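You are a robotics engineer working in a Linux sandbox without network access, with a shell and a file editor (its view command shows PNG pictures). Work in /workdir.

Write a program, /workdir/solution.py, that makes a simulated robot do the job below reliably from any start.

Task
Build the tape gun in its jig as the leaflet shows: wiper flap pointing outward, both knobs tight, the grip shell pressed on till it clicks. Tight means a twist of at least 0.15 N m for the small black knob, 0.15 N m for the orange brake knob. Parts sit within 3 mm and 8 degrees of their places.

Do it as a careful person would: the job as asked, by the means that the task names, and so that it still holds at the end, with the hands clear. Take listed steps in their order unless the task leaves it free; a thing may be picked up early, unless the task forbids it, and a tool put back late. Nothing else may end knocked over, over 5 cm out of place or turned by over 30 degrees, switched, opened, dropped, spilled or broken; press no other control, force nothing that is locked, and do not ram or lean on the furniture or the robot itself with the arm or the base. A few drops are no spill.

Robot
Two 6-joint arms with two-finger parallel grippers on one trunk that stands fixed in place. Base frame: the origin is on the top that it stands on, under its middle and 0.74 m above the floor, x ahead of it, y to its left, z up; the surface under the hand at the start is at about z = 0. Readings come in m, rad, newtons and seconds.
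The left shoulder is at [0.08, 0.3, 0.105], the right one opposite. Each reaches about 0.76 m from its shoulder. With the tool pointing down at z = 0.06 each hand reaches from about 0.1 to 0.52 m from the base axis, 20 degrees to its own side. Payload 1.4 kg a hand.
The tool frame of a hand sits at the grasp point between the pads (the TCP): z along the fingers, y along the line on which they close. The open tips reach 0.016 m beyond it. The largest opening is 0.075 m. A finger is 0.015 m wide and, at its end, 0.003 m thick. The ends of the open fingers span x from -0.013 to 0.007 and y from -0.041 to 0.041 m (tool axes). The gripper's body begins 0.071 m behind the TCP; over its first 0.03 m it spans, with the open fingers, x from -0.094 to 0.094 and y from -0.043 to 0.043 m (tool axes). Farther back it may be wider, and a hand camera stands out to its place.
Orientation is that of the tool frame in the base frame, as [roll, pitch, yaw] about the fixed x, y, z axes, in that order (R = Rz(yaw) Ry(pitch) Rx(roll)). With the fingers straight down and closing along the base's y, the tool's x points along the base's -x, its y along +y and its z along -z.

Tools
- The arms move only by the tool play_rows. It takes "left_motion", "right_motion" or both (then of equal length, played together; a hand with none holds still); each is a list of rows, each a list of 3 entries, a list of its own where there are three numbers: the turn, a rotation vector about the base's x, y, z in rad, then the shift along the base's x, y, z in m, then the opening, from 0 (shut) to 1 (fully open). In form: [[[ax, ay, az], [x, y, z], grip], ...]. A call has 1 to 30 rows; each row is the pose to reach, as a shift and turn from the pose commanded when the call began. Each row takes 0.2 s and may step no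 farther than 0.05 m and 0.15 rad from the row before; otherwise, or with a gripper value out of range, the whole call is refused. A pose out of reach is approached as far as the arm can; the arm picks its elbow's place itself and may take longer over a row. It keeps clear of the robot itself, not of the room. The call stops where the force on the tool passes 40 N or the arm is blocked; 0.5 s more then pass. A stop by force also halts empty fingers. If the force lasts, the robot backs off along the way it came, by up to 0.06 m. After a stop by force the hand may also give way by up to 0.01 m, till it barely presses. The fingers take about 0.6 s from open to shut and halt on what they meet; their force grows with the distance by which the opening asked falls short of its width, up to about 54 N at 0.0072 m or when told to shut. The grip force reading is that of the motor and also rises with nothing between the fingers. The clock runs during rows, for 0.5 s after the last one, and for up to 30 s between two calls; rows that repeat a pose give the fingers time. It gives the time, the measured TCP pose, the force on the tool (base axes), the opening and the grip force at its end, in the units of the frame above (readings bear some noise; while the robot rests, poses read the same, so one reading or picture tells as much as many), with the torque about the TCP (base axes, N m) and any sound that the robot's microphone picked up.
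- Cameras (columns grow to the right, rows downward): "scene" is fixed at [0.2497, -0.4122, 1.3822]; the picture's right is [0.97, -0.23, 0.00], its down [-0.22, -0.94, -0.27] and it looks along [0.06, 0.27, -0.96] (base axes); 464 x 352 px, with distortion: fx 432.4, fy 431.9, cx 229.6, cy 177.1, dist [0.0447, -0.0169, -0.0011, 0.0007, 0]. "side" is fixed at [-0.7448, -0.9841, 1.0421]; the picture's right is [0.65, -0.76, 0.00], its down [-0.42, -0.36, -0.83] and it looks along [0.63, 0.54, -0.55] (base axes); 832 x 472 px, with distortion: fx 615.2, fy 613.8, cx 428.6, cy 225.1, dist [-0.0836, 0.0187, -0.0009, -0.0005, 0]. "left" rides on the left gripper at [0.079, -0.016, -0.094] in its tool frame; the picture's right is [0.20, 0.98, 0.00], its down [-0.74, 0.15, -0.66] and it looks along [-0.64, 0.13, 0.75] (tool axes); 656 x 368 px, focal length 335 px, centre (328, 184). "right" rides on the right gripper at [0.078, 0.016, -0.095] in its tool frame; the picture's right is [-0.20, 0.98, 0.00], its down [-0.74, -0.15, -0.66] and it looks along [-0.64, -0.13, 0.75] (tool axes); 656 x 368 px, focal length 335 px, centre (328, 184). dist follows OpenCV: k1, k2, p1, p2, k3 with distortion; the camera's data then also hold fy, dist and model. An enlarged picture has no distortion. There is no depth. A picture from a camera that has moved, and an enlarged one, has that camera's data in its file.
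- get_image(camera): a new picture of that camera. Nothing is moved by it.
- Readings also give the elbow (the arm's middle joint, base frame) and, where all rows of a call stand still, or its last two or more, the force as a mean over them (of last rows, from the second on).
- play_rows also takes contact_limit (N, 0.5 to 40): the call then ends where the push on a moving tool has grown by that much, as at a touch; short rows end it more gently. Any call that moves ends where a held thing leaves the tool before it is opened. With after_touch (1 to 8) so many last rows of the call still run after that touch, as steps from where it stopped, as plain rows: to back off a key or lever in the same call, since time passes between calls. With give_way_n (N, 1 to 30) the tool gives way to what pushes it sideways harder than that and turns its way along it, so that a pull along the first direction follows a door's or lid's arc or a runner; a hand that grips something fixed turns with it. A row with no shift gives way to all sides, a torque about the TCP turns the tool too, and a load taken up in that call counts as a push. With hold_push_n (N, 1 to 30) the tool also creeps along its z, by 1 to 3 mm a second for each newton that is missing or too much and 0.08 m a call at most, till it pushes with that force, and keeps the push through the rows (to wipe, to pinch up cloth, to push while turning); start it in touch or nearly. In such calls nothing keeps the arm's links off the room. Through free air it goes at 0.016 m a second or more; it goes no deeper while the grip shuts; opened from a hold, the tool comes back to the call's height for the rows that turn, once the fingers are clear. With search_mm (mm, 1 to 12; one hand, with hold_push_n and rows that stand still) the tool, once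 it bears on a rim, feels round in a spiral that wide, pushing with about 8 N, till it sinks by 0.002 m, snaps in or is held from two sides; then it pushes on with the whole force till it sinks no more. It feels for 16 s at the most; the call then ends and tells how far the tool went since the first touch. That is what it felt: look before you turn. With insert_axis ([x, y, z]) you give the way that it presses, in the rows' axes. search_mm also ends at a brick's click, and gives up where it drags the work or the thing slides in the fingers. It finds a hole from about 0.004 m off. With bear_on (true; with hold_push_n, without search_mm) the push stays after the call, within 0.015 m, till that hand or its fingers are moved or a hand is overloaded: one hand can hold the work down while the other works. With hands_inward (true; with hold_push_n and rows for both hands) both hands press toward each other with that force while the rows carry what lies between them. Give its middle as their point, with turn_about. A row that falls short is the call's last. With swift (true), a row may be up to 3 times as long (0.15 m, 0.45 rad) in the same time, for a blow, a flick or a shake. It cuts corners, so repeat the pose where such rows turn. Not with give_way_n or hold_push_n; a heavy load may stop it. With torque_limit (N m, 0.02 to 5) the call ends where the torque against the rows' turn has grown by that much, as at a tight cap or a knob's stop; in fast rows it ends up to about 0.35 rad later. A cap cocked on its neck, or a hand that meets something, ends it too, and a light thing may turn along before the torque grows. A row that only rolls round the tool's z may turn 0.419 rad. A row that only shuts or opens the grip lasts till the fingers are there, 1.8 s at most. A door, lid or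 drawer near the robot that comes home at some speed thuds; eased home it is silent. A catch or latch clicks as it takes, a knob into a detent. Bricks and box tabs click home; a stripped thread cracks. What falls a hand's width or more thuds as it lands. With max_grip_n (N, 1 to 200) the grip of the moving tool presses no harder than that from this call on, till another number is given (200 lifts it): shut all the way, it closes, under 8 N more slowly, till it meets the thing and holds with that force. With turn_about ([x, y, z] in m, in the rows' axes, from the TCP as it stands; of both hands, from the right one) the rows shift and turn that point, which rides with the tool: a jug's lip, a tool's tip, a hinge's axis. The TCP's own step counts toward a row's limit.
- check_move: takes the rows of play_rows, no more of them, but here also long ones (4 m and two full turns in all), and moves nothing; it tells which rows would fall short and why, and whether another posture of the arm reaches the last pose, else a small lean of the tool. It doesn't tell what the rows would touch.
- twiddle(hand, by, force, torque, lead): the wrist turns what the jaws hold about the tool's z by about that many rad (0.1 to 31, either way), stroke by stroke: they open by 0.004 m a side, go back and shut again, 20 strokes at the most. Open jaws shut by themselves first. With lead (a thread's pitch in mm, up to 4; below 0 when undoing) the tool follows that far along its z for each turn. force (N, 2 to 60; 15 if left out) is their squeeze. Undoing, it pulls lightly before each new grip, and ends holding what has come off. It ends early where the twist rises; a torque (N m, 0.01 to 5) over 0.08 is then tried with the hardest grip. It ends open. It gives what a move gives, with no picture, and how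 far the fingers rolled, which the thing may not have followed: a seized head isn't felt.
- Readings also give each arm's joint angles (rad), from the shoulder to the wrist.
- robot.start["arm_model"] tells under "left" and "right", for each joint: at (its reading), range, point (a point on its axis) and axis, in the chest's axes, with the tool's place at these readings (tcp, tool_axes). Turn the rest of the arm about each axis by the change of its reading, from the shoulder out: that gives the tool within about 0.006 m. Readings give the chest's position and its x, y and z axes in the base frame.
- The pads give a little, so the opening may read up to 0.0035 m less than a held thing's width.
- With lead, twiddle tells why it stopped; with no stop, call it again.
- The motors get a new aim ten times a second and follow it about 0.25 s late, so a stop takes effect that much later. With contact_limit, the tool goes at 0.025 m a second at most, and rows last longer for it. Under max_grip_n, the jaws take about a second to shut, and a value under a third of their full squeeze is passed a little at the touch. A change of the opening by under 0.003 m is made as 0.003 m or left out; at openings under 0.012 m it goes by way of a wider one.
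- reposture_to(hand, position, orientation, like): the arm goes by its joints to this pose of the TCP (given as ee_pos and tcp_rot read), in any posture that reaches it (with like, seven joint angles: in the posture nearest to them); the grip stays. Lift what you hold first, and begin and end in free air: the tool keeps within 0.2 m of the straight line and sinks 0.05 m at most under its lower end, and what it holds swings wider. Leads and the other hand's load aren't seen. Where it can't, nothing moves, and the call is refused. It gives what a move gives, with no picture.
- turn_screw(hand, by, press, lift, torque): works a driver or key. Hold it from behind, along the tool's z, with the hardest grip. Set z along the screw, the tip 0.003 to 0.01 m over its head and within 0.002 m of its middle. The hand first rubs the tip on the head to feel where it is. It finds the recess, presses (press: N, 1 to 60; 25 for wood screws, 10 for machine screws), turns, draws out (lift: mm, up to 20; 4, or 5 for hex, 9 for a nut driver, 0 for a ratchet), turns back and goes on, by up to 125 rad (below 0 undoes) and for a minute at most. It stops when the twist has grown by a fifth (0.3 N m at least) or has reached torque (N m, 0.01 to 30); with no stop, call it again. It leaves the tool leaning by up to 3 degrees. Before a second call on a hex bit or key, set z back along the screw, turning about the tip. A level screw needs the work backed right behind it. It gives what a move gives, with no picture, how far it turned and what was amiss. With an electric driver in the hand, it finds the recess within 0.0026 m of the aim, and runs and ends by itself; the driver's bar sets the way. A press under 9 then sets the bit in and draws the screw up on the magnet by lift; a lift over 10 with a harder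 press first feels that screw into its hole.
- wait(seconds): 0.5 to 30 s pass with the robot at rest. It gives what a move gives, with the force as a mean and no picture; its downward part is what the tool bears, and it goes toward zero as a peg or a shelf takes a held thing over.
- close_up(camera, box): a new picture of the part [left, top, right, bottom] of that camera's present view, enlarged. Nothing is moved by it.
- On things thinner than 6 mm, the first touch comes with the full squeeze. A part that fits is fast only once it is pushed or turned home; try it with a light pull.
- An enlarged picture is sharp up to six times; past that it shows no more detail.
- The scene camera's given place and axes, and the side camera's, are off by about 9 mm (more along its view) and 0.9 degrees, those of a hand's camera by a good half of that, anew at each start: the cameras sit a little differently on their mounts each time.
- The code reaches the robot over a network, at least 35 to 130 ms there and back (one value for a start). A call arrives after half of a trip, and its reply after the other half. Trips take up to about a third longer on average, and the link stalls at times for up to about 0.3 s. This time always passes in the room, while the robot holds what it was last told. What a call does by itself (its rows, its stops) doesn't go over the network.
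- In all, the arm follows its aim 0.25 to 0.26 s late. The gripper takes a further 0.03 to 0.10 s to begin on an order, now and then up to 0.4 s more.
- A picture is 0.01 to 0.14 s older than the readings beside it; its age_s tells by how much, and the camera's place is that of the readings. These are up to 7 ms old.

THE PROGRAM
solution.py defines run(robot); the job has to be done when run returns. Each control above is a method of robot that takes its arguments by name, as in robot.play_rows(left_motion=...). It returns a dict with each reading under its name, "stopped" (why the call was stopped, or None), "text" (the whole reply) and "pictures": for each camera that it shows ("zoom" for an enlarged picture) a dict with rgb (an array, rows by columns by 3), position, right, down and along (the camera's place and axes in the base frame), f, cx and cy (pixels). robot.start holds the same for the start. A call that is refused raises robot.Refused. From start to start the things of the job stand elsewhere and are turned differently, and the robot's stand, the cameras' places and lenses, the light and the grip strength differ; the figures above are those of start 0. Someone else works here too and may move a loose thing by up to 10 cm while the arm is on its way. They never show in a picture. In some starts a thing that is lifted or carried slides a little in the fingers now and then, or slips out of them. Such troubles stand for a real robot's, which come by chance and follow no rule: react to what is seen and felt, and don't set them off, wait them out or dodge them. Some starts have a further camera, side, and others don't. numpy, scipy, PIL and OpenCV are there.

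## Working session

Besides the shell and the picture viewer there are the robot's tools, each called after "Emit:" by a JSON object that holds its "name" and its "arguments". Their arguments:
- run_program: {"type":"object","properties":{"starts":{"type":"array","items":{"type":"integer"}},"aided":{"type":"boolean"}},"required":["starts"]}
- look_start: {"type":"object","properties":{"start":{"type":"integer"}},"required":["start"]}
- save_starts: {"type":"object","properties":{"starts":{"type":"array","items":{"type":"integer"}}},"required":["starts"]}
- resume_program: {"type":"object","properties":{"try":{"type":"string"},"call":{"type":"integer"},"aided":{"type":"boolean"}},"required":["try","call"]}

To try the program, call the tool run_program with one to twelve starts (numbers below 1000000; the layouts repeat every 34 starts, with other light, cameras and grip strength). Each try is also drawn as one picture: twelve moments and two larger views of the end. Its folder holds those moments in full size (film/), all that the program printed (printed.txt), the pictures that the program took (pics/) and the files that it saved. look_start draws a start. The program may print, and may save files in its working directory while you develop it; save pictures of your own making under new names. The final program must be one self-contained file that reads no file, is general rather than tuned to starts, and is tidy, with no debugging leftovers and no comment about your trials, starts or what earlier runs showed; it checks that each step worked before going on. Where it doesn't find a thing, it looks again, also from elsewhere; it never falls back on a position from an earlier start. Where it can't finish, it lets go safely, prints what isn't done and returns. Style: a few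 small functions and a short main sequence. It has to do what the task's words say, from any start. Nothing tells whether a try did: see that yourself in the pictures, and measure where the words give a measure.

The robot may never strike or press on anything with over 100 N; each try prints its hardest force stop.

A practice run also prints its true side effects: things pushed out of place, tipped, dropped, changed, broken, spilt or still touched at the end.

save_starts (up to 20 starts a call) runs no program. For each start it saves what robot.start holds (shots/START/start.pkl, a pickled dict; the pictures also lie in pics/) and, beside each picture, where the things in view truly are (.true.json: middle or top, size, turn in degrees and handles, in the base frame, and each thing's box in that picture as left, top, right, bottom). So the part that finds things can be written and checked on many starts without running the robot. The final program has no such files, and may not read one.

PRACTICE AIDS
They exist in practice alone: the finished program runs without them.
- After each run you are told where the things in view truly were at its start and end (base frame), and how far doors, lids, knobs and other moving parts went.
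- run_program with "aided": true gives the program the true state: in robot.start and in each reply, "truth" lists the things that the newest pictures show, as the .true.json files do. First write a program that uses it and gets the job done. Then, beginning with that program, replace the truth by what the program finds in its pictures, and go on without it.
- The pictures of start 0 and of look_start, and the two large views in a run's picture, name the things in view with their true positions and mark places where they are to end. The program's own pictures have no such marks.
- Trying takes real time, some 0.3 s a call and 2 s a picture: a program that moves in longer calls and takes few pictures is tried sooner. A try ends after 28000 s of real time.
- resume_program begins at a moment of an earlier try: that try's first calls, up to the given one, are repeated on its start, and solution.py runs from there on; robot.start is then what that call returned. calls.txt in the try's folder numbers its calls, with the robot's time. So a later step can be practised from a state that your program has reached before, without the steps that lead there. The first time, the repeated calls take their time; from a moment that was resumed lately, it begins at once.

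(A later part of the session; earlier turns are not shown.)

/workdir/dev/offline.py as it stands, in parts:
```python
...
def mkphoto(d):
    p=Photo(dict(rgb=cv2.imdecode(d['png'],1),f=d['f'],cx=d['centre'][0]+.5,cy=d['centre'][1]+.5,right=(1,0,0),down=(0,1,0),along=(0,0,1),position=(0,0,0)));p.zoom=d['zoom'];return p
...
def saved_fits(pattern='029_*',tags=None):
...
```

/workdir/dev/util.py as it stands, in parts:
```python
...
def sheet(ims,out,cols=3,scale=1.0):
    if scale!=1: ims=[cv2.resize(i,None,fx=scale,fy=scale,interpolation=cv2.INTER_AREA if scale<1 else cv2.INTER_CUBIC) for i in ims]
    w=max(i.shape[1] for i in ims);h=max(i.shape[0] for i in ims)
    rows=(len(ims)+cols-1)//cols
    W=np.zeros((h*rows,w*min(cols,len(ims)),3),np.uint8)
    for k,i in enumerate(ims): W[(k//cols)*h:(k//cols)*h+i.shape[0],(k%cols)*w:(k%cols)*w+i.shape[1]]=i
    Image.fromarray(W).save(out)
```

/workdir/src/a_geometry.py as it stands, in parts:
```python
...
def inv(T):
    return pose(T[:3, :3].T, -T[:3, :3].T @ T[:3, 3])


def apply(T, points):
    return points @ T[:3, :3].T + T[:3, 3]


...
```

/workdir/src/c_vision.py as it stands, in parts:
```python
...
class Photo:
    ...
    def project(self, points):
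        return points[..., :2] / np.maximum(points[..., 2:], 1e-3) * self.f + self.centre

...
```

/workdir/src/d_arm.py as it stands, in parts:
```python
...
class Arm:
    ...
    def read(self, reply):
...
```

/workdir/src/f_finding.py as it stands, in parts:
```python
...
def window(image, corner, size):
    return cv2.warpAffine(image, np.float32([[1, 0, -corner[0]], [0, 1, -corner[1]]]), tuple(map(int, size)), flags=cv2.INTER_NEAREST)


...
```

```bash
cd /workdir && cat dev/harness.py dev/offline.py dev/fits.py dev/lg.sh dev/t.py dev/plans.py; ls dev runs | head -120
```

```text
# ---------------------------------------------------------------- dev harness
import json as _json, pickle as _pickle, os as _os, sys as _sys, time as _time, traceback as _tb
np.set_printoptions(precision=4, suppress=True, linewidth=170)
_sys.path.insert(0, '/workdir/dev')
from truth import NS
exec(open('/workdir/dev/drawing.py').read())
_log = open('log.txt', 'w'); _state = dict(n=0, k=0, truth={}, t0=_time.time())
def note(*a): print('[%d]' % _state['n'], *a, file=_log, flush=True)
def keep(tag, photo, shape, found, covers=(), **kw):
    _state['k'] += 1
    note('   fit', _state['k'], tag, 'share %.2f n %d' % (found.share, found.count), *['%s %s' % (k, (np.array(v) * 1000).round(1)) for k, v in kw.items()])
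    _os.makedirs('fits', exist_ok=True)
    _pickle.dump(dict(tag=tag, png=cv2.imencode('.png', photo.rgb)[1], f=photo.f, centre=photo.centre, zoom=photo.zoom, T=found.T, share=found.share, covers=[(c.solids, T, g) for c, T, g in covers], kw=kw), open('fits/%03d.pkl' % _state['k'], 'wb'))
    cv2.imwrite('fits/%03d.jpg' % _state['k'], draw(photo, shape, found.T, covers, k=1.5)[::-1, ::-1, ::-1])
class Logged:
    def __init__(s, robot):
        s.r = robot; s.start = robot.start; s.Refused = robot.Refused; s.f = open('log.jsonl', 'w'); s.w('start', {}, robot.start)
    def w(s, name, kw, r):
        for t in r.get('truth', []): _state['truth'][t['name']] = t
        d = {k: v for k, v in r.items() if k not in ('pictures', 'arm_model')}
        _state['last'] = d
        if 'left_opening' in d: _state['reading'] = d
        s.f.write(_json.dumps({'n': _state['n'], 'call': name, 'kw': kw, 'r': d}, default=lambda o: o.tolist() if hasattr(o, 'tolist') else str(o)) + '\n'); s.f.flush()
    def __getattr__(s, name):
        def f(**kw):
            _state['n'] += 1
            r = getattr(s.r, name)(**kw); s.w(name, kw, r); return r
        return f
def _start():
    return _os.getcwd().split('start')[-1].split('_')[0]
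def checkpoint(cell, tag):
    d = dict(n=_state['n'], arms=[{k: v for k, v in a.__dict__.items() if k not in ('robot', 'load')} for a in cell.arms],
             loads=[a.load and (a.load[0].name,) + tuple(a.load[1:]) for a in cell.arms],
             parts=[(p.T, p.seated) for p in cell.parts], cell={k: v for k, v in cell.__dict__.items() if k not in ('robot', 'arms', 'parts', 'failed', 'trying')}, extra=[(p.origin, p.missed_at) for p in cell.parts], failed=[(a.hand, T) for a, T in cell.failed])
    _pickle.dump(d, open('ck_%s.pkl' % tag.replace(' ', '_'), 'wb')); note('checkpoint', tag, 'real %.0f' % (_time.time() - _state['t0']))
def restore(cell, path):
    d = _pickle.load(open(path, 'rb')); _state['n'] = d['n']; cell.__dict__.update(d['cell'])
    cell.failed = [(cell.arms[h == 'right'], T) for h, T in d.get('failed', [])]
    for p, e in zip(cell.parts, d.get('extra', [])): p.origin, p.missed_at = e
    for p, (T, s) in zip(cell.parts, d['parts']): p.T, p.seated = T, s
    for a, v, l in zip(cell.arms, d['arms'], d['loads']):
        a.rests = 0; a.parked = False; a.__dict__.update(v); a.load = l and Load([p for p in cell.parts if p.name == l[0]][0], *l[1:])
def from_truth(cell):
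    from truth import truth
    T = truth(int(_start()))
    cell.jig = true_pose(T['frame']); cell.leaflet = true_pose(T['leaflet']) if 'leaflet' in T else None
    for p in cell.parts: p.T = true_pose(T[NS[TN[p.name]]])
def mm(x): return (np.array(x) * 1000).round(1)
def truth_of(part, cell):
    t = _state['truth'].get(TN[part.name])
    if t is None: return ''
    f = _state['truth'].get('tape gun frame')
    return 'true %s yaw %s tilt %s' % (mm((inv(true_pose(f)) @ true_pose(t) - part.seat)[:3, 3]), t['yaw'], t['tilt']) if f else ''
def said(r): return [l for l in r['text'].split('\n') if not l.startswith(('left_', 'right_', 'chest'))]
def keep_scene(pictures):
    _state['scenes'] = _state.get('scenes', 0) + 1
    ps = [dict({k: v for k, v in p.items() if k != 'rgb'}, png=cv2.imencode('.png', p['rgb'])[1]) for p in pictures]
    _pickle.dump(dict(tiles=ps, last=_state['last'], reading=_state.get('reading')), open('scene%d.pkl' % _state['scenes'], 'wb'))
RESUME = None
def resumed(cell, todo):
    if not RESUME: return todo
    restore(cell, RESUME)
    for a in cell.arms: a.read(cell.robot.start) if a.hand + '_opening' in cell.robot.start else None
    k = sum(p.seated for p in cell.parts)
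    return todo[k if 'ck_on' not in RESUME else k - 1:]
exec(open('/workdir/dev/lib.py').read())
class Fake:
    def __init__(s,st): s.start=pickle.load(open(f'/workdir/shots/{st if st<40 else st%34}/start.pkl','rb'))
def fake_cell(st):
    cell=Cell(Fake(st));T=truth(st)
    cell.jig=true_pose(T['frame']) if 'frame' in T else shift(.396,.192)@turn(z=-np.pi/4)
    cell.leaflet=true_pose(T['leaflet']) if 'leaflet' in T else None
    for p in cell.parts: p.T=true_pose(T[NS[TN[p.name]]])
    return cell
def load_scene(run,k=1):
    d=pickle.load(open(run+'/scene%d.pkl'%k,'rb'))
    for p in d['tiles']: p['rgb']=cv2.imdecode(p['png'],1)
    f=Fake.__new__(Fake);f.start=d['reading']
    return top_view(d['tiles']),Cell(f)
def shot_scene(st):
    c=fake_cell(st);p=dict(c.robot.start['pictures']['scene'])
    K=np.array([[p['f'],0,p['cx']-.5],[0,p['fy'],p['cy']-.5],[0,0,1]]);K2=K.copy();K2[1,1]=p['f']
    p['rgb']=cv2.undistort(p['rgb'],K,np.array(p['dist']),None,K2)
    return top_view([p]),[a.q for a in c.arms]
def mkphoto(d):
    p=Photo(dict(rgb=cv2.imdecode(d['png'],1),f=d['f'],cx=d['centre'][0]+.5,cy=d['centre'][1]+.5,right=(1,0,0),down=(0,1,0),along=(0,0,1),position=(0,0,0)));p.zoom=d['zoom'];return p
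def hovers(name=None):
    for f in sorted(glob.glob('/workdir/runs/025_*/hover.pkl')):
        for h in pickle.load(open(f,'rb')):
            if name in (None,h['name']): h['run']=f.split('/')[-2];yield h
lut=np.zeros((256,3),np.uint8)
for k,v in {0:(120,100,70),1:(200,170,100),2:(255,255,0),4:(255,128,0),8:(255,0,0),16:(0,200,100),32:(255,255,255),64:(128,128,140),128:(0,0,0)}.items(): lut[k]=v
def saved_fits(pattern='029_*',tags=None):
    for run in sorted(glob.glob('/workdir/runs/'+pattern)):
        last=None
        for f in sorted(glob.glob(run+'/fits/*.pkl')):
            d=pickle.load(open(f,'rb'))
            if d['tag'] not in('jig','held'): last=d['tag']
            d['part']=last;d['id']=run.split('start')[1]+':'+str(int(f[-7:-4]))
            if d['tag']!='jig' and (tags is None or last in tags):
                cs=[]
                for solids,T,g in d['covers']:
                    s=Shape()
                    for c in solids: s.hull(c*1000)
                    cs.append((s,T,g))
                d['covers']=cs;yield d
import sys,cv2,numpy as np
sys.path.insert(0,'/workdir/dev')
from util import sheet
ims=[];run=None
for a in sys.argv[1:]:
    if 'start' in a: run=a;continue
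    i=cv2.imread(f'/workdir/runs/{run}/fits/{int(a):03d}.jpg')[:,:,::-1];w=i.shape[1];i=i[:,w//2-int(w*.36):w//2+int(w*.36)]
    i=np.ascontiguousarray(cv2.resize(i,(470,366),interpolation=cv2.INTER_AREA));cv2.putText(i,run[9:]+':'+a,(4,16),0,.5,(255,255,0),1);ims.append(i)
sheet(ims,'/workdir/view/a.png',3)
#!/bin/bash
# lg.sh run from to
awk -v a=$2 -v b=$3 '{n=substr($1,2)+0; if (n>=a && n<=b) print}' /workdir/runs/$1/log.txt | grep -v "checkpoint" | sed 's/  */ /g; s/\[ /[/g; s/; the commanded pose is now the measured one//' | cut -c1-${4:-170}
exec(open('/workdir/dev/offline.py').read())
import time
ims=[];sc={}
def note(*a):
    if a[0]=='found': sc[a[1]]=a[2]
    else: sc[a[0]]=a[1]
for run in (sys.argv[1:] or sorted(glob.glob('runs/025*'))):
    st=int(run.split('start')[1].strip('/'));sc={}
    ph,cell=load_scene(run);t=time.time();codes=colour_codes(ph.rgb)
    blank_robot(cell,ph,codes);find_fixtures(cell,ph,codes);blank_fixtures(cell,ph,codes,cell.parts);t1=time.time()
    find_parts(cell,ph,codes,cell.parts)
    tr=fake_cell(st)
    f=lambda A,B: None if A is None or B is None else (untwist(inv(A)@B)[[0,1,5]]*1000).round()
    print(st,'%.2f'%sc['jig'],sc.get('leaflet'),f(None if tr.leaflet is None else inv(tr.jig)@tr.leaflet,None if cell.leaflet is None else inv(cell.jig)@cell.leaflet),'%.0f %.0f s'%(t1-t,time.time()-t1),end=' | ')
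    for p,q in zip(cell.parts,tr.parts):
        if p.T is None: print(p.name,'MISSING',end='; ');continue
        d=np.linalg.norm(apply(inv(cell.jig),p.middle())-apply(inv(tr.jig),q.middle()))*1000
        a=min(angle(inv(cell.jig)@p.T@s,inv(tr.jig)@q.T) for s in p.turns)
        print('%.2f %.0f%s'%(sc[p.name],d,' %s %.0f°'%(p.name,np.degrees(a)) if a>.14 and 'knob' not in p.name else ''),end='; ')
    print('left:',[(p.name[:9],round(float(s),2)) for p in cell.parts for s in [best_match(ph,codes,p.shape,p.colour,p.lies)[0]] if s>.35])
exec(open('/workdir/dev/offline.py').read())
import time
for st in map(int,sys.argv[1:]):
    cell=fake_cell(st);out=[];t=time.time()
    for part in cell.parts:
        if abs(part.T[2,2])<.5 and st!=13: part.T[2,3]=.008
        s=''
        try:
            for k in range(4):
                p=make_plan(cell,part);s+='%s%.1f'%(p.arm.hand[0],p.cost)
                if p.relay is None: break
                part.T=p.relay;s+='>'
        except Trouble as e: s+='NONE:'+part.name
        part.T=cell.seat(part);part.seated=True
        if 'knob' in part.name:
            try: arm,arc=knob_arc(cell,part);s+='(%s%d %.0f°)'%(arm.hand[0],len(arc),np.degrees(np.arccos(-arc[0][2,2])))
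            except Trouble: s+='(NOARC)'
        out.append(s)
    print(st,' '.join(out),'%.0fs'%(time.time()-t),flush=True)
dev:
__pycache__
bundle.py
cal10.pkl
calls.py
dims.py
drawing.py
edit.py
exp1.py
exp2.py
exp3.py
exp4.py
fingerfit.py
fits.py
guard.py
harness.py
jigfit.pkl
jigfit2.pkl
jigmodel.py
jigposes.pkl
kin.py
kin0.py
kincal.py
lg.sh
lib.py
logger.py
mont.py
offline.py
partfit.py
plans.py
t.py
t2.py
table.py
truth.py
util.py
vis.py
x1.py
x2.py
x3.py
x4.py
x5.py
x6.py
x7.py

runs:
003_start10
004_start12
005_start10
006_start1
006_start10
007_start10
008_start10
009_start1
009_start10
010_start10
011_start10
012_start10
013_start10
014_start10
015_start10
016_start10
017_start10
018_start10
019_start10
020_start10
021_start10
022_start10
023_start10
024_start37
024_start46
025_start35
025_start36
025_start38
025_start40
025_start47
025_start51
025_start52
025_start54
025_start62
025_start67
026_start10
027_start10
028_start10
029_start68
029_start73
029_start74
029_start80
029_start81
029_start85
```

```bash
cd /workdir && cat dev/lib.py dev/drawing.py dev/truth.py dev/partfit.py | head -150; ls runs/029_start68 | head -60; du -sh runs; df -h /workdir | tail -1
```

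```text
import sys,glob;sys.path.insert(0,'/workdir/dev')
from util import *
from truth import truth,NS
def note(*a): print(*a)
def keep(*a,**k): pass
def mm(x): return (np.array(x)*1000).round(1)
for _f in sorted(glob.glob('/workdir/src/[a-y]_*.py')): exec(compile(open(_f).read(),_f,'exec'))
exec(open('/workdir/dev/drawing.py').read())
def draw(photo,shape,T,covers=(),img=None,k=2):
    img=cv2.resize(photo.rgb,None,fx=k,fy=k,interpolation=cv2.INTER_CUBIC) if img is None else img
    P,uv,n=photo.outline(shape,T,covers)
    if len(uv):
        z=photo.zoom**.5;d,w=photo.nearest_edges(uv,n,2*z)
        for p,a,b in zip(uv,d,w):
            cv2.circle(img,tuple((((p+.5)*k-.5)*16).round().astype(int).tolist()),14,(0,255,0) if b>.4 and abs(a)<z else (255,0,255),-1,cv2.LINE_AA,4)
    return img
TN=dict(zip(['pressure roller','guide roller','wiper','cover','black knob','hub','tape roll','retaining disc','orange knob','grip shell'],
 ["pressure roller","guide roller","tape wiper","roller cover","small black knob","tape hub","small tape roll","retaining disc","orange brake knob","grip shell"]))
def true_pose(t):
    T=pose(p=t['centre'])@turn(z=np.radians(t['yaw']))
    if 'leaflet' in t['name']: return T@turn(z=np.pi/2)@shift(-.0965,0,-.1325)
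    if 'frame' in t['name']: return T@shift(z=-t['centre'][2])
    if t['tilt']>45: T=T@turn(x=np.pi/2)
    return T@shift(.014 if 'wiper' in t['name'] else 0,0,-t['size'][2]/2)
import json,glob,numpy as np
NS={"tape gun frame":'frame',"pressure roller":'proller',"guide roller":'groller',"tape wiper":'wiper',"roller cover":'cover',"small black knob":'bknob',"tape hub":'hub',"small tape roll":'roll',"retaining disc":'disc',"orange brake knob":'oknob',"grip shell":'shell',"tape gun leaflet":'leaflet'}
def truth(s):
    T={}
    for f in sorted(glob.glob(f'/workdir/shots/{s%34}/pics/*.true.json')):
        for t in json.load(open(f))['things']: T[NS[t['name']]]=t
    return T
if __name__=='__main__':
  for s in range(34):
    T=truth(s)
    out=[]
    for n in list(NS.values())[:-1]:
        if n not in T: out.append('-');continue
        c=np.array(T[n]['centre'][:2])
        l=np.linalg.norm(c-[.06,.3]);r=np.linalg.norm(c-[.06,-.3])
        out.append(f"{n[:4]} {l*100:2.0f}/{r*100:2.0f}")
    print(f'{s:2d}',' '.join(out),[(n,t['tilt']) for n,t in T.items() if t['tilt']], T['cover']['centre'][2])
import sys;sys.path.insert(0,'dev')
from util import *
from bundle import *
from truth import truth
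from kincal import D,torques
from scipy.optimize import least_squares
MN={'left':twist(np.array([.078,-.016,-.095,-.5995,-.4875,1.304])),'right':twist(np.array([.078,.016,-.0958,-.5155,-.6326,1.6897]))}
def model(hand,x,q): return twist(x[12:18])@fk(hand,q+x[6:12]+np.array([0,.001,.005,.005,0,0])*torques(hand,q))@MN[hand]@twist(x[:6])
def cal(run,hand):
    L=D[run,hand];qs=[ik(hand,l['C']@inv(MN[hand])) for l in L]
    return least_squares(lambda x:np.r_[np.ravel([untwist(inv(l['true'])@model(hand,x,q))*[1e3,1e3,1e3,200,200,200] for l,q in zip(L,qs)]),x*10],np.zeros(18)).x
def lobes(r0,r1,n=36):
    a=np.arange(n)*2*np.pi/n;r=(r0+r1)/2+(r1-r0)/2*np.cos(6*a);return np.c_[r*np.cos(a),r*np.sin(a)]
class A:
    def __init__(s,g): s.__dict__.update(g)
def roller(g):
    a=A(g);return Shape(1.).round(0,0,a.r,a.z0,a.h).ring(0,0,a.hr,a.hz)
def wiper(g):
    a=A(g);s=Shape(1.)
    s.prism(rect(-a.w,a.w,-a.w2,a.w2),0,a.h).loop(rect(-a.q,a.q,-a.q,a.q),a.h)
    return s.prism(np.array([(-a.w,a.y0),(-a.l,a.y1),(-a.l,a.y1+a.t),(-a.w,a.y0+a.t)]),a.f0,a.f1)
def cover(g):
    a=A(g);return Shape(1.).prism(rect(-a.x,a.x,-a.y,a.y),0,a.h).ring(a.tx,a.ty,a.tr,a.h).ring(a.gx,a.gy,a.gr,a.h).ring(a.ax,a.ay,a.gr,a.h)
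def hub(g):
    a=A(g);return Shape(1.).round(0,0,a.R,0,a.t).round(0,0,a.r,a.t,a.h,foot=False).ring(0,0,a.hr,a.hz)
def roll(g):
    a=A(g);return Shape(1.).round(0,0,a.r,a.z0,a.h).ring(0,0,a.hr,a.hz).ring(0,0,a.cr,a.hz)
def disc(g):
    a=A(g);return Shape(1.).round(0,0,a.R,a.z0,a.t).round(0,0,a.r,a.t,a.h,foot=False).ring(0,0,a.hr,a.hz)
def knob(g):
    a=A(g);s=Shape(5.).loop(lobes(a.r0,a.r1,72),a.z0).loop(lobes(a.r0,a.r1,72),a.z1);s.step=1.;s.ring(0,0,a.cr,a.h).ring(0,0,a.hr,a.hz)
    o=circle(0,0,a.r0*.97,16)
    return s.solid(np.r_[at(o,a.z0),at(o,a.z1)])
def shell(g):
    a=A(g);s=Shape(1.).prism(rect(-a.x,a.x,-a.y,a.y),a.z0,a.z1)
    for i in range(7): s.loop(rect(-a.sx,a.sx,a.o+(i-3)*a.p-a.sw,a.o+(i-3)*a.p+a.sw),a.h)
    return s
P={'proller':(roller,dict(r=15,h=49.7,z0=.3,hr=4.3,hz=49.2),'h z0'),'groller':(roller,dict(r=7.5,h=49.7,z0=.3,hr=4.3,hz=49.2),'h z0'),
'wiper':(wiper,dict(w=8,w2=8,h=50,q=3.7,l=36,y0=-3,y1=-3,t=2,f0=1,f1=49),'h w'),
'cover':(cover,dict(x=28,y=38,h=8,tx=14,ty=26,tr=3.6,gx=20,gy=-28,gr=3.06,ax=-14,ay=-16),'y h'),
'hub':(hub,dict(R=27,t=2.7,r=18.2,h=51.3,hr=4.3,hz=51.3),'R t'),'roll':(roll,dict(r=29,z0=.3,h=47,hr=19,hz=48,cr=21),'r z0'),
'disc':(disc,dict(R=26,z0=.3,t=2.7,r=11,h=12.5,hr=4.4,hz=12.5),'R z0 t'),
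'bknob':(knob,dict(r0=10.3,r1=11.5,z0=1,z1=15,h=16,cr=6.2,hr=3.1,hz=15.4),'r1 h'),'oknob':(knob,dict(r0=13,r1=14.5,z0=1,z1=15,h=16,cr=7.3,hr=4.1,hz=15.4),'r1 h'),
'shell':(shell,dict(x=14.3,y=49.3,z0=1,z1=15,h=16,sx=10,sw=2,p=12,o=0),'h y')}
ORIG={'wiper':(14,0)}
if __name__=='__main__':
  X={h:cal('runs/006_start10',h) for h in SIDE};pickle.dump(X,open('dev/cal10.pkl','wb'))
  Tr=truth(10);log=loadlog('runs/007_start10');Z=[e['file'] for e in log if e['call']=='close_up'][7:]
  names=['proller','groller','wiper','cover','hub','roll','disc','bknob','oknob','shell'];ims=[]
  for i,n in enumerate(names):
    make,g,fixed=P[n];t=Tr[n];hand='left' if t['centre'][1]>0 else 'right';views=[]
    for f in Z[2*i:2*i+2]:
        ph=Photo(loadpic(f));C=model(hand,X[hand],ik(hand,ph.T@inv(MN[hand])));best=None
        for yaw in np.arange(0,360,180 if 'knob' not in n else 10):
          for tl in ((-10,10) if n=='cover' else (0,)):
            W=pose(rot([0,0,np.radians(t['yaw']+yaw)]),t['centre'])@pose(rot([np.radians(tl),0,0]))@pose(p=(*np.array(ORIG.get(n,(0,0)))/1000,-t['size'][2]/2))
            T0=inv(C)@W;S=make(g);d,sc=shift_search(ph,S,T0,40);T=pose(rot([-d[1]/ph.f,d[0]/ph.f,0]))@T0
            T,H,q,m=fit([ph],S,T,[.002]*3+[.01,.01,.05],(10,8,6,4,3,3))
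            if best is None or q>best[0]: best=(q,T,T0,yaw,tl)
        views.append(dict(photos=[ph],T=best[1],prior=best[2],sigma=[.002,.002,.001,.003,.003,.05] if n!='cover' else [.003]*3+[.03]*3,k=1.5))
    g,sd=bundle(make,g,views,fixed=fixed.split(),reaches=(8,6,5,4,3,3,2,2),gs=1,verbose=False)
    print(n,best[3:],', '.join(f'{k}={v:.2f}' for k,v in g.items()),[untwist(inv(v['prior'])@v['T'])*1000//.1/10 for v in views])
    ims+=[draw(v['photos'][0],make(g),v['T'],k=2)[::-1,::-1][:,300:1012] for v in views if n in('wiper','hub','disc','bknob','oknob','shell')]
  sheet(ims,'view/b.png',4,.65)
calls.txt
ck_done_black_knob.pkl
ck_done_cover.pkl
ck_done_grip_shell.pkl
ck_done_guide_roller.pkl
ck_done_hub.pkl
ck_done_orange_knob.pkl
ck_done_pressure_roller.pkl
ck_done_retaining_disc.pkl
ck_done_tape_roll.pkl
ck_done_wiper.pkl
ck_hover_black_knob.pkl
ck_hover_cover.pkl
ck_hover_grip_shell.pkl
ck_hover_guide_roller.pkl
ck_hover_hub.pkl
ck_hover_orange_knob.pkl
ck_hover_pressure_roller.pkl
ck_hover_retaining_disc.pkl
ck_hover_tape_roll.pkl
ck_hover_wiper.pkl
ck_on_black_knob.pkl
ck_on_cover.pkl
ck_on_grip_shell.pkl
ck_on_guide_roller.pkl
ck_on_hub.pkl
ck_on_orange_knob.pkl
ck_on_pressure_roller.pkl
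ck_on_retaining_disc.pkl
ck_on_tape_roll.pkl
ck_on_wiper.pkl
ck_ready.pkl
film
film.png
fits
log.jsonl
log.txt
pics
printed.txt
scene1.pkl
scene10.pkl
scene11.pkl
scene12.pkl
scene2.pkl
scene3.pkl
scene4.pkl
scene5.pkl
scene6.pkl
scene7.pkl
scene8.pkl
scene9.pkl
solution.py
1.7G	runs
/dev/vda        252G  3.3G   78G   4% /
```

View /workdir/start0/pics/000_scene.png

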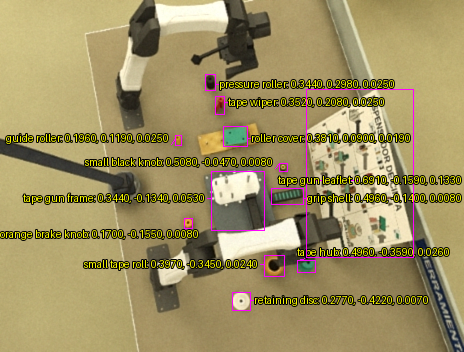

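```bash
cd /workdir && cat dev/util.py dev/bundle.py dev/edit.py; grep -h "knob\|held" runs/029_start74/log.txt | grep -n "" | sed -n 1,80p | cut -c1-170
```

```text
import json,glob,os,sys,pickle
import numpy as np,cv2
from PIL import Image
np.set_printoptions(precision=4,suppress=True,linewidth=170)
def loadpic(path):
    p=json.load(open(path[:-4]+'.json'));p['rgb']=np.array(Image.open(path).convert('RGB'));return p
def loadlog(run):
    log=[json.loads(l) for l in open(run+'/log.jsonl')]
    fs=sorted((f for f in glob.glob(run+'/pics/*.png') if not os.path.basename(f).startswith('000')),key=lambda f:int(os.path.basename(f).split('_')[0]))
    for e,f in zip([e for e in log if e['call'] in('get_image','close_up')],fs): e['file']=f
    return log
def backproject(p,uv,z):
    d=np.array(p['along'])+np.array(p['right'])*(uv[0]-p['cx'])/p['f']+np.array(p['down'])*(uv[1]-p['cy'])/p['f']
    o=np.array(p['position']);return o+d*(z-o[2])/d[2]
def sheet(ims,out,cols=3,scale=1.0):
    if scale!=1: ims=[cv2.resize(i,None,fx=scale,fy=scale,interpolation=cv2.INTER_AREA if scale<1 else cv2.INTER_CUBIC) for i in ims]
    w=max(i.shape[1] for i in ims);h=max(i.shape[0] for i in ims)
    rows=(len(ims)+cols-1)//cols
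    W=np.zeros((h*rows,w*min(cols,len(ims)),3),np.uint8)
    for k,i in enumerate(ims): W[(k//cols)*h:(k//cols)*h+i.shape[0],(k%cols)*w:(k%cols)*w+i.shape[1]]=i
    Image.fromarray(W).save(out)
from vis import *
def bundle(make,g,views,fixed=(),reaches=(4,3,3,2,2,2),gs=3.,verbose=True):
    """views: list of dicts(photos,T,others,[prior,sigma])"""
    g=dict(g);keys=[k for k in g if k not in fixed]
    for reach in reaches:
        S=make(g);Ss=[make({**g,k:g[k]+1e-5}) for k in keys]
        for s in [S]+Ss: s.P=np.array(s.P);s.D=np.array(s.D)
        A=np.eye(len(keys))/gs**2;b=np.zeros(len(keys));per=[];qs=[]
        for v in views:
            T=v['T'];eye=inv(T)[:3,3];P0=S.edges(eye)[0]
            dP=np.array([(s.edges(eye)[0]-P0)/1e-5 for s in Ss])
            Js=[];Gs=[];ds=[];ws=[]
            for ph in v['photos']:
                ok,P,uv,n=ph.visible(S,T,v.get('others',()))
                if not ok.any(): continue
                rr=reach*v.get('k',1)
                J=ph.jacobian(T,P[ok],n[ok]);d,w=ph.match(uv[ok],n[ok],rr)
                Js.append(J);Gs.append(np.einsum('knc,nc->nk',dP[:,ok],J[:,:3]));ds.append(d);ws.append(w/(1+(d/(.4*rr))**2)**2)
            J,Gm,d,w=map(np.concatenate,(Js,Gs,ds,ws))
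            qs.append(np.mean((abs(d)<1)*(w>.1)))
            W=np.diag(1/np.array(v.get('sigma',[.01]*3+[.05]*3))**2);e=untwist(inv(T)@v['prior']) if 'prior' in v else np.zeros(6)
            H=J.T*w@J+W;B=J.T*w@Gm;r=J.T*w@d+W@e
            A+=Gm.T*w@Gm-B.T@np.linalg.solve(H,B);b+=Gm.T*w@d-B.T@np.linalg.solve(H,r);per.append((H,B,r))
        x=np.linalg.solve(A,b)
        for k,dx in zip(keys,x): g[k]+=dx
        for v,(H,B,r) in zip(views,per): v['T']=v['T']@twist(np.linalg.solve(H,r-B@x))
        if verbose: print(reach,np.mean(qs).round(3),abs(x).max().round(3),keys[abs(x).argmax()])
    return g,dict(zip(keys,np.sqrt(np.diag(np.linalg.inv(A)))))
def sub(f,a,b):
    f='/workdir/'+f;s=open(f).read();assert s.count(a)>=1,(f,a);open(f,'w').write(s.replace(a,b))
def cut(f,a,b,new):
    """replace from the start of a up to (not including) b; b=None: to the end"""
    f='/workdir/'+f;s=open(f).read();i=s.index(a);j=len(s) if b is None else s.index(b,i+1);open(f,'w').write(s[:i]+new+s[j:])
1:[18] found orange knob 0.91 [323.3 -13.8  -0. ] 1.0
2:[18] found black knob 0.74 [473.6 -48.2  -0. ] 1.0
3:[84]    fit 21 held share 0.79 n 304 d [ 0.7 -0.5 -0.8  3.  -2.1 -0. ]
4:[87]    fit 23 held share 0.79 n 304 d [ 0.  -0.   0.  -0.  -0.4 -0. ]
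5:[122]    fit 28 held share 0.78 n 292 d [-0.2 -0.6  0.9 -7.6 17.4  4.4]
6:[125]    fit 30 held share 0.77 n 292 d [-0.  -0.  -0.  -2.1 -1.9  1.3]
7:[128]    fit 32 held share 0.77 n 294 d [-0.2 -0.1  0.3 -1.6  5.7  0.9]
8:[164]    fit 37 held share 0.88 n 564 d [-0.1 -0.  -0.2  3.7 -1.3 -5.5]
9:[195]    fit 39 held share 0.78 n 806 d [-0.8  0.1  0.2 -0.5  0.3 -2.4]
10:[198]    fit 41 held share 0.81 n 812 d [ 0.1 -0.  -0.1 -1.  -0.3 -1.7]
11:[233]    fit 46 held share 0.88 n 686 d [-0.2 -0.  -1.1  2.9 -0.2  0.9]
12:[236]    fit 48 held share 0.90 n 690 d [ 0.2 -0.  -0.2  0.3 -0.   0.1]
13:[255] black knob left cost 2.0  [ 0.3397 -0.5457 -0.766 ] [ 0.5545 -0.3252 -0.766 ]
14:[260]    fit 52 black knob share 0.64 n 494 d [ 3.3  0.2 -0.5] z [  -2.6    1.9 1000. ]
15:[269]    fit 53 held share 0.54 n 386 d [  1.4  -0.7  -4.6  -0.5 -35.3  -0.8]
16:[269] TROUBLE the black knob has slid too far in the fingers
17:[272]    fit 55 held share 0.52 n 398 d [ 1.2 -0.3 -1.6  0.1  3.3  0.4]
18:[289] black knob left cost 2.4  [ 0.349  -0.5425 -0.7641] [-0.0044 -0.6428 -0.766 ]
19:[294]    fit 56 black knob share 0.67 n 492 d [ 5.5 -7.1  0.7] z [  -1.7    2.1 1000. ]
20:[303]    fit 57 held share 0.62 n 162 d [-11.9   0.2 -13.6   2.7 152.3  -3.2]
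21:[303] TROUBLE the black knob has slid too far in the fingers
22:[307]    fit 59 held share 0.54 n 358 d [  11.5   -0.3   11.6  -10.5 -185.     6.8]
23:[324] black knob right cost 2.5  [ 0.3432  0.0146 -0.9392] [ 0.2974  0.169  -0.9397]
24:[329]    fit 60 black knob share 0.79 n 492 d [ 3.7 -3.7 -0.6] z [  -6.1   -1.3 1000. ]
25:[338]    fit 61 held share 0.64 n 382 d [-0.2 -0.1 -0.2  6.3 -6.2  0.4]
26:[341]    fit 63 held share 0.64 n 384 d [ 0.  -0.  -0.   2.2  0.4  0.8]
27:[344]    fit 65 held share 0.64 n 384 d [-0.   0.   0.   1.3  0.3  0.9]
28:[344] checkpoint hover black knob real 687
29:[350]    fit 68 black knob share 0.76 n 492 d [0.3 0.4 0.2] z [  -2.5   -4.6 1000. ]
30:[350] checkpoint on black knob real 705
31:[428]    fit 71 black knob share 0.72 n 490 d [ 0.3 -0.   0. ] z [   2.7    2.4 1000. ]
32:[428] checkpoint done black knob real 996
33:[454]    fit 73 held share 0.65 n 906 d [ 0.1 -0.1 -0.8 -0.3 -0.9  0.2]
34:[457]    fit 75 held share 0.65 n 906 d [-0.  -0.   0.   0.1 -0.1 -0. ]
35:[496]    fit 80 held share 0.76 n 962 d [ 0.7 -0.2 -0.2 -3.6  0.2  0.6]
36:[499]    fit 82 held share 0.76 n 956 d [ 0.  -0.   0.   0.3  0.1 -0.1]
37:[502]    fit 84 held share 0.75 n 948 d [ 0.  -0.   0.   0.1  0.1 -0. ]
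38:[539]    fit 89 held share 0.84 n 1074 d [-0.3 -0.2 -0.  -0.6 -5.4  0.1]
39:[542]    fit 91 held share 0.84 n 1074 d [ 0.  -0.  -0.   0.1 -0.  -0. ]
40:[578]    fit 96 held share 0.78 n 466 d [-0.9 -0.1 -0.8 -2.  -2.3 -0.3]
41:[581]    fit 98 held share 0.79 n 470 d [ 0.1  0.1  0.  -0.6  0.4 -0.1]
42:[600] orange knob left cost 1.6  [-0.1619 -0.6221 -0.766 ] [ 0.5545 -0.3252 -0.766 ]
43:[605]    fit 102 orange knob share 0.74 n 650 d [2.2 0.4 0.3] z [   3.6    4.3 1000. ]
44:[614]    fit 103 held share 0.47 n 548 d [  1.2  -0.1  -1.6  -4.2 -31.7  -1.5]
45:[617]    fit 105 held share 0.48 n 558 d [ 0.8 -0.5 -1.1 -3.8  2.  -0.7]
46:[620]    fit 107 held share 0.49 n 558 d [ 0.1 -0.1 -0.2 -0.4  2.1 -1.9]
47:[623]    fit 109 held share 0.49 n 556 d [-0.1  0.   0.1 -1.6  1.4 -2. ]
48:[623] checkpoint hover orange knob real 1404
49:[630]    fit 111 held share 0.51 n 556 d [ 0.1 -0.  -0.3 -0.9  2.9 -2.8]
50:[633]    fit 113 held share 0.50 n 556 d [ 0.1  0.  -0.1  0.3 -0.7  1.1]
51:[633] checkpoint hover orange knob real 1478
52:[640]    fit 115 held share 0.50 n 558 d [-0.1 -0.   0.  -1.6  5.  -3.4]
53:[643]    fit 117 held share 0.50 n 558 d [-0.   0.   0.1 -1.5 -0.4 -1.8]
54:[646]    fit 119 held share 0.49 n 558 d [ 0.  -0.  -0.  -2.3  0.1 -1. ]
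55:[646] checkpoint hover orange knob real 1559
56:[653]    fit 121 held share 0.48 n 560 d [-0.  -0.  -0.1 -1.5  6.1 -1.8]
57:[656]    fit 123 held share 0.48 n 558 d [-0.1  0.   0.1 -0.6  0.1 -0.4]
58:[656] checkpoint hover orange knob real 1635
59:[661] TROUBLE the orange knob does not go on
60:[664]    fit 125 held share 0.51 n 560 d [ 0.3 -0.1 -0.4  2.4 -1.2 -3.8]
61:[681] orange knob right cost 1.8  [ 0.1092 -0.1364 -0.9846] [ 0.151   0.0858 -0.9848]
62:[686]    fit 126 orange knob share 0.85 n 648 d [ 2.4 -4.7  0.3] z [  -1.3    1.5 1000. ]
63:[695]    fit 127 held share 0.77 n 544 d [-2.8 -0.2  0.9 -3.3 -1.2 -1.1]
64:[698]    fit 129 held share 0.77 n 544 d [-0.1 -0.   0.1  0.4 -0.8 -1.6]
65:[698] checkpoint hover orange knob real 1774
66:[704]    fit 132 orange knob share 0.46 n 648 d [-1.  -0.5  0.8] z [-15.5  -8.1 999.8]
67:[704] TROUBLE the orange knob is not on its post
68:[740] TROUBLE the orange knob is nowhere to be seen
69:[776] TROUBLE the orange knob is nowhere to be seen
70:[812] TROUBLE the orange knob is nowhere to be seen
71:[848] TROUBLE the orange knob is nowhere to be seen
72:[884] TROUBLE the orange knob is nowhere to be seen
73:[920] TROUBLE the orange knob is nowhere to be seen
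74:[956] TROUBLE the orange knob is nowhere to be seen
75:[992] TROUBLE the orange knob is nowhere to be seen
```

```bash
cd /workdir && cat > /tmp/k1.py <<'EOF'
exec(open('/workdir/dev/offline.py').read())
ims=[]
for d in saved_fits('029_*',['black knob','orange knob']):
    ph=mkphoto(d);eye=inv(d['T'])[:3,3];el=np.degrees(np.arctan2(eye[2],np.hypot(*eye[:2])))
    print(d['id'],d['tag'],d['part'],'%.2f'%d['share'],'elev %.0f dist %.0f zoom %.1f'%(el,np.linalg.norm(eye)*1000,ph.zoom))
EOF
python3 /tmp/k1.py
```

```text
68:59 black knob black knob 0.74 elev 29 dist 184 zoom 5.5
68:60 held black knob 0.58 elev 20 dist 139 zoom 5.0
68:62 held black knob 0.56 elev 20 dist 138 zoom 5.0
68:64 held black knob 0.58 elev 20 dist 138 zoom 5.0
68:66 held black knob 0.58 elev 20 dist 138 zoom 5.0
68:68 held black knob 0.57 elev 20 dist 138 zoom 5.0
68:71 black knob black knob 0.69 elev 27 dist 177 zoom 5.4
68:74 black knob black knob 0.77 elev 62 dist 162 zoom 4.8
68:103 orange knob orange knob 0.84 elev 38 dist 183 zoom 5.0
68:104 held orange knob 0.68 elev 29 dist 141 zoom 4.6
68:106 held orange knob 0.69 elev 29 dist 141 zoom 4.6
68:109 orange knob orange knob 0.80 elev 36 dist 177 zoom 5.0
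68:112 orange knob orange knob 0.78 elev 54 dist 166 zoom 4.3
73:61 black knob black knob 0.68 elev 27 dist 171 zoom 5.3
73:62 held black knob 0.51 elev 19 dist 127 zoom 5.0
73:64 held black knob 0.49 elev 19 dist 126 zoom 4.8
73:66 held black knob 0.50 elev 19 dist 126 zoom 4.8
73:68 held black knob 0.54 elev -9 dist 124 zoom 4.8
73:70 held black knob 0.52 elev 17 dist 127 zoom 4.8
73:71 black knob black knob 0.65 elev 26 dist 177 zoom 5.5
73:72 held black knob 0.53 elev 20 dist 129 zoom 5.0
73:74 held black knob 0.49 elev 19 dist 128 zoom 4.8
73:77 black knob black knob 0.67 elev 28 dist 170 zoom 5.4
73:80 black knob black knob 0.79 elev 60 dist 160 zoom 4.8
73:101 orange knob orange knob 0.79 elev 55 dist 179 zoom 4.6
73:102 held orange knob 0.79 elev 45 dist 136 zoom 4.2
73:104 held orange knob 0.77 elev 45 dist 136 zoom 4.2
73:107 orange knob orange knob 0.76 elev 54 dist 173 zoom 4.6
73:110 orange knob orange knob 0.71 elev 53 dist 164 zoom 4.4
74:52 black knob black knob 0.64 elev 26 dist 186 zoom 5.7
74:53 held black knob 0.54 elev 19 dist 137 zoom 5.2
74:55 held black knob 0.52 elev 19 dist 135 zoom 5.0
74:56 black knob black knob 0.67 elev 25 dist 190 zoom 5.8
74:57 held black knob 0.62 elev 2 dist 134 zoom 5.2
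74:59 held black knob 0.54 elev 20 dist 138 zoom 5.4
74:60 black knob black knob 0.79 elev 45 dist 184 zoom 5.4
74:61 held black knob 0.64 elev 36 dist 141 zoom 4.8
74:63 held black knob 0.64 elev 36 dist 141 zoom 4.8
74:65 held black knob 0.64 elev 36 dist 141 zoom 4.8
74:68 black knob black knob 0.76 elev 44 dist 178 zoom 5.3
74:71 black knob black knob 0.72 elev 61 dist 167 zoom 4.9
74:102 orange knob orange knob 0.74 elev 26 dist 182 zoom 5.4
74:103 held orange knob 0.47 elev 20 dist 140 zoom 5.1
74:105 held orange knob 0.48 elev 20 dist 139 zoom 5.0
74:107 held orange knob 0.49 elev 19 dist 138 zoom 4.9
74:109 held orange knob 0.49 elev 19 dist 139 zoom 4.9
74:111 held orange knob 0.51 elev 19 dist 138 zoom 4.9
74:113 held orange knob 0.50 elev 19 dist 138 zoom 4.9
74:115 held orange knob 0.50 elev 19 dist 138 zoom 4.9
74:117 held orange knob 0.50 elev 19 dist 138 zoom 4.9
74:119 held orange knob 0.49 elev 19 dist 138 zoom 4.9
74:121 held orange knob 0.48 elev 19 dist 138 zoom 4.9
74:123 held orange knob 0.48 elev 19 dist 138 zoom 4.9
74:125 held orange knob 0.51 elev 19 dist 138 zoom 4.9
74:126 orange knob orange knob 0.85 elev 52 dist 188 zoom 4.9
74:127 held orange knob 0.77 elev 44 dist 144 zoom 4.3
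74:129 held orange knob 0.77 elev 45 dist 144 zoom 4.4
74:132 orange knob orange knob 0.46 elev 53 dist 180 zoom 4.8
80:58 black knob black knob 0.77 elev 80 dist 184 zoom 5.2
80:59 held black knob 0.74 elev 71 dist 146 zoom 4.5
80:61 held black knob 0.73 elev 71 dist 146 zoom 4.5
80:64 black knob black knob 0.76 elev 79 dist 180 zoom 5.2
80:67 black knob black knob 0.76 elev 59 dist 168 zoom 5.0
80:94 orange knob orange knob 0.81 elev 42 dist 185 zoom 5.1
80:95 held orange knob 0.73 elev 34 dist 143 zoom 4.5
80:97 held orange knob 0.72 elev 34 dist 143 zoom 4.5
80:99 orange knob orange knob 0.86 elev 42 dist 178 zoom 5.0
80:102 orange knob orange knob 0.83 elev 52 dist 171 zoom 4.5
```

```bash
cd /workdir && cat > /tmp/k2.py <<'EOF'
exec(open('/workdir/dev/offline.py').read())
want=sys.argv[1:]
ims=[]
for d in saved_fits('029_*',['black knob','orange knob']):
    if d['id'] in want:
        ph=mkphoto(d);c=ph.project(apply(d['T'],np.array([[0,0,.008]])))[0].astype(int)
        im=window(ph.rgb,c-(190,170),(380,340))[::-1,::-1]
        g=(np.clip((im/255.)**(.5 if 'black' in d['part'] else 1),0,1)*255).astype(np.uint8)
        g=cv2.resize(g,None,fx=1.3,fy=1.3,interpolation=cv2.INTER_CUBIC)
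        cv2.putText(g,d['id'],(4,16),0,.5,(255,255,0),1);ims.append(g)
sheet(ims,'/workdir/view/a.png',3)
EOF
python3 /tmp/k2.py 68:60 73:62 74:53 74:103 74:132 68:104
```

```text
(no output)
```

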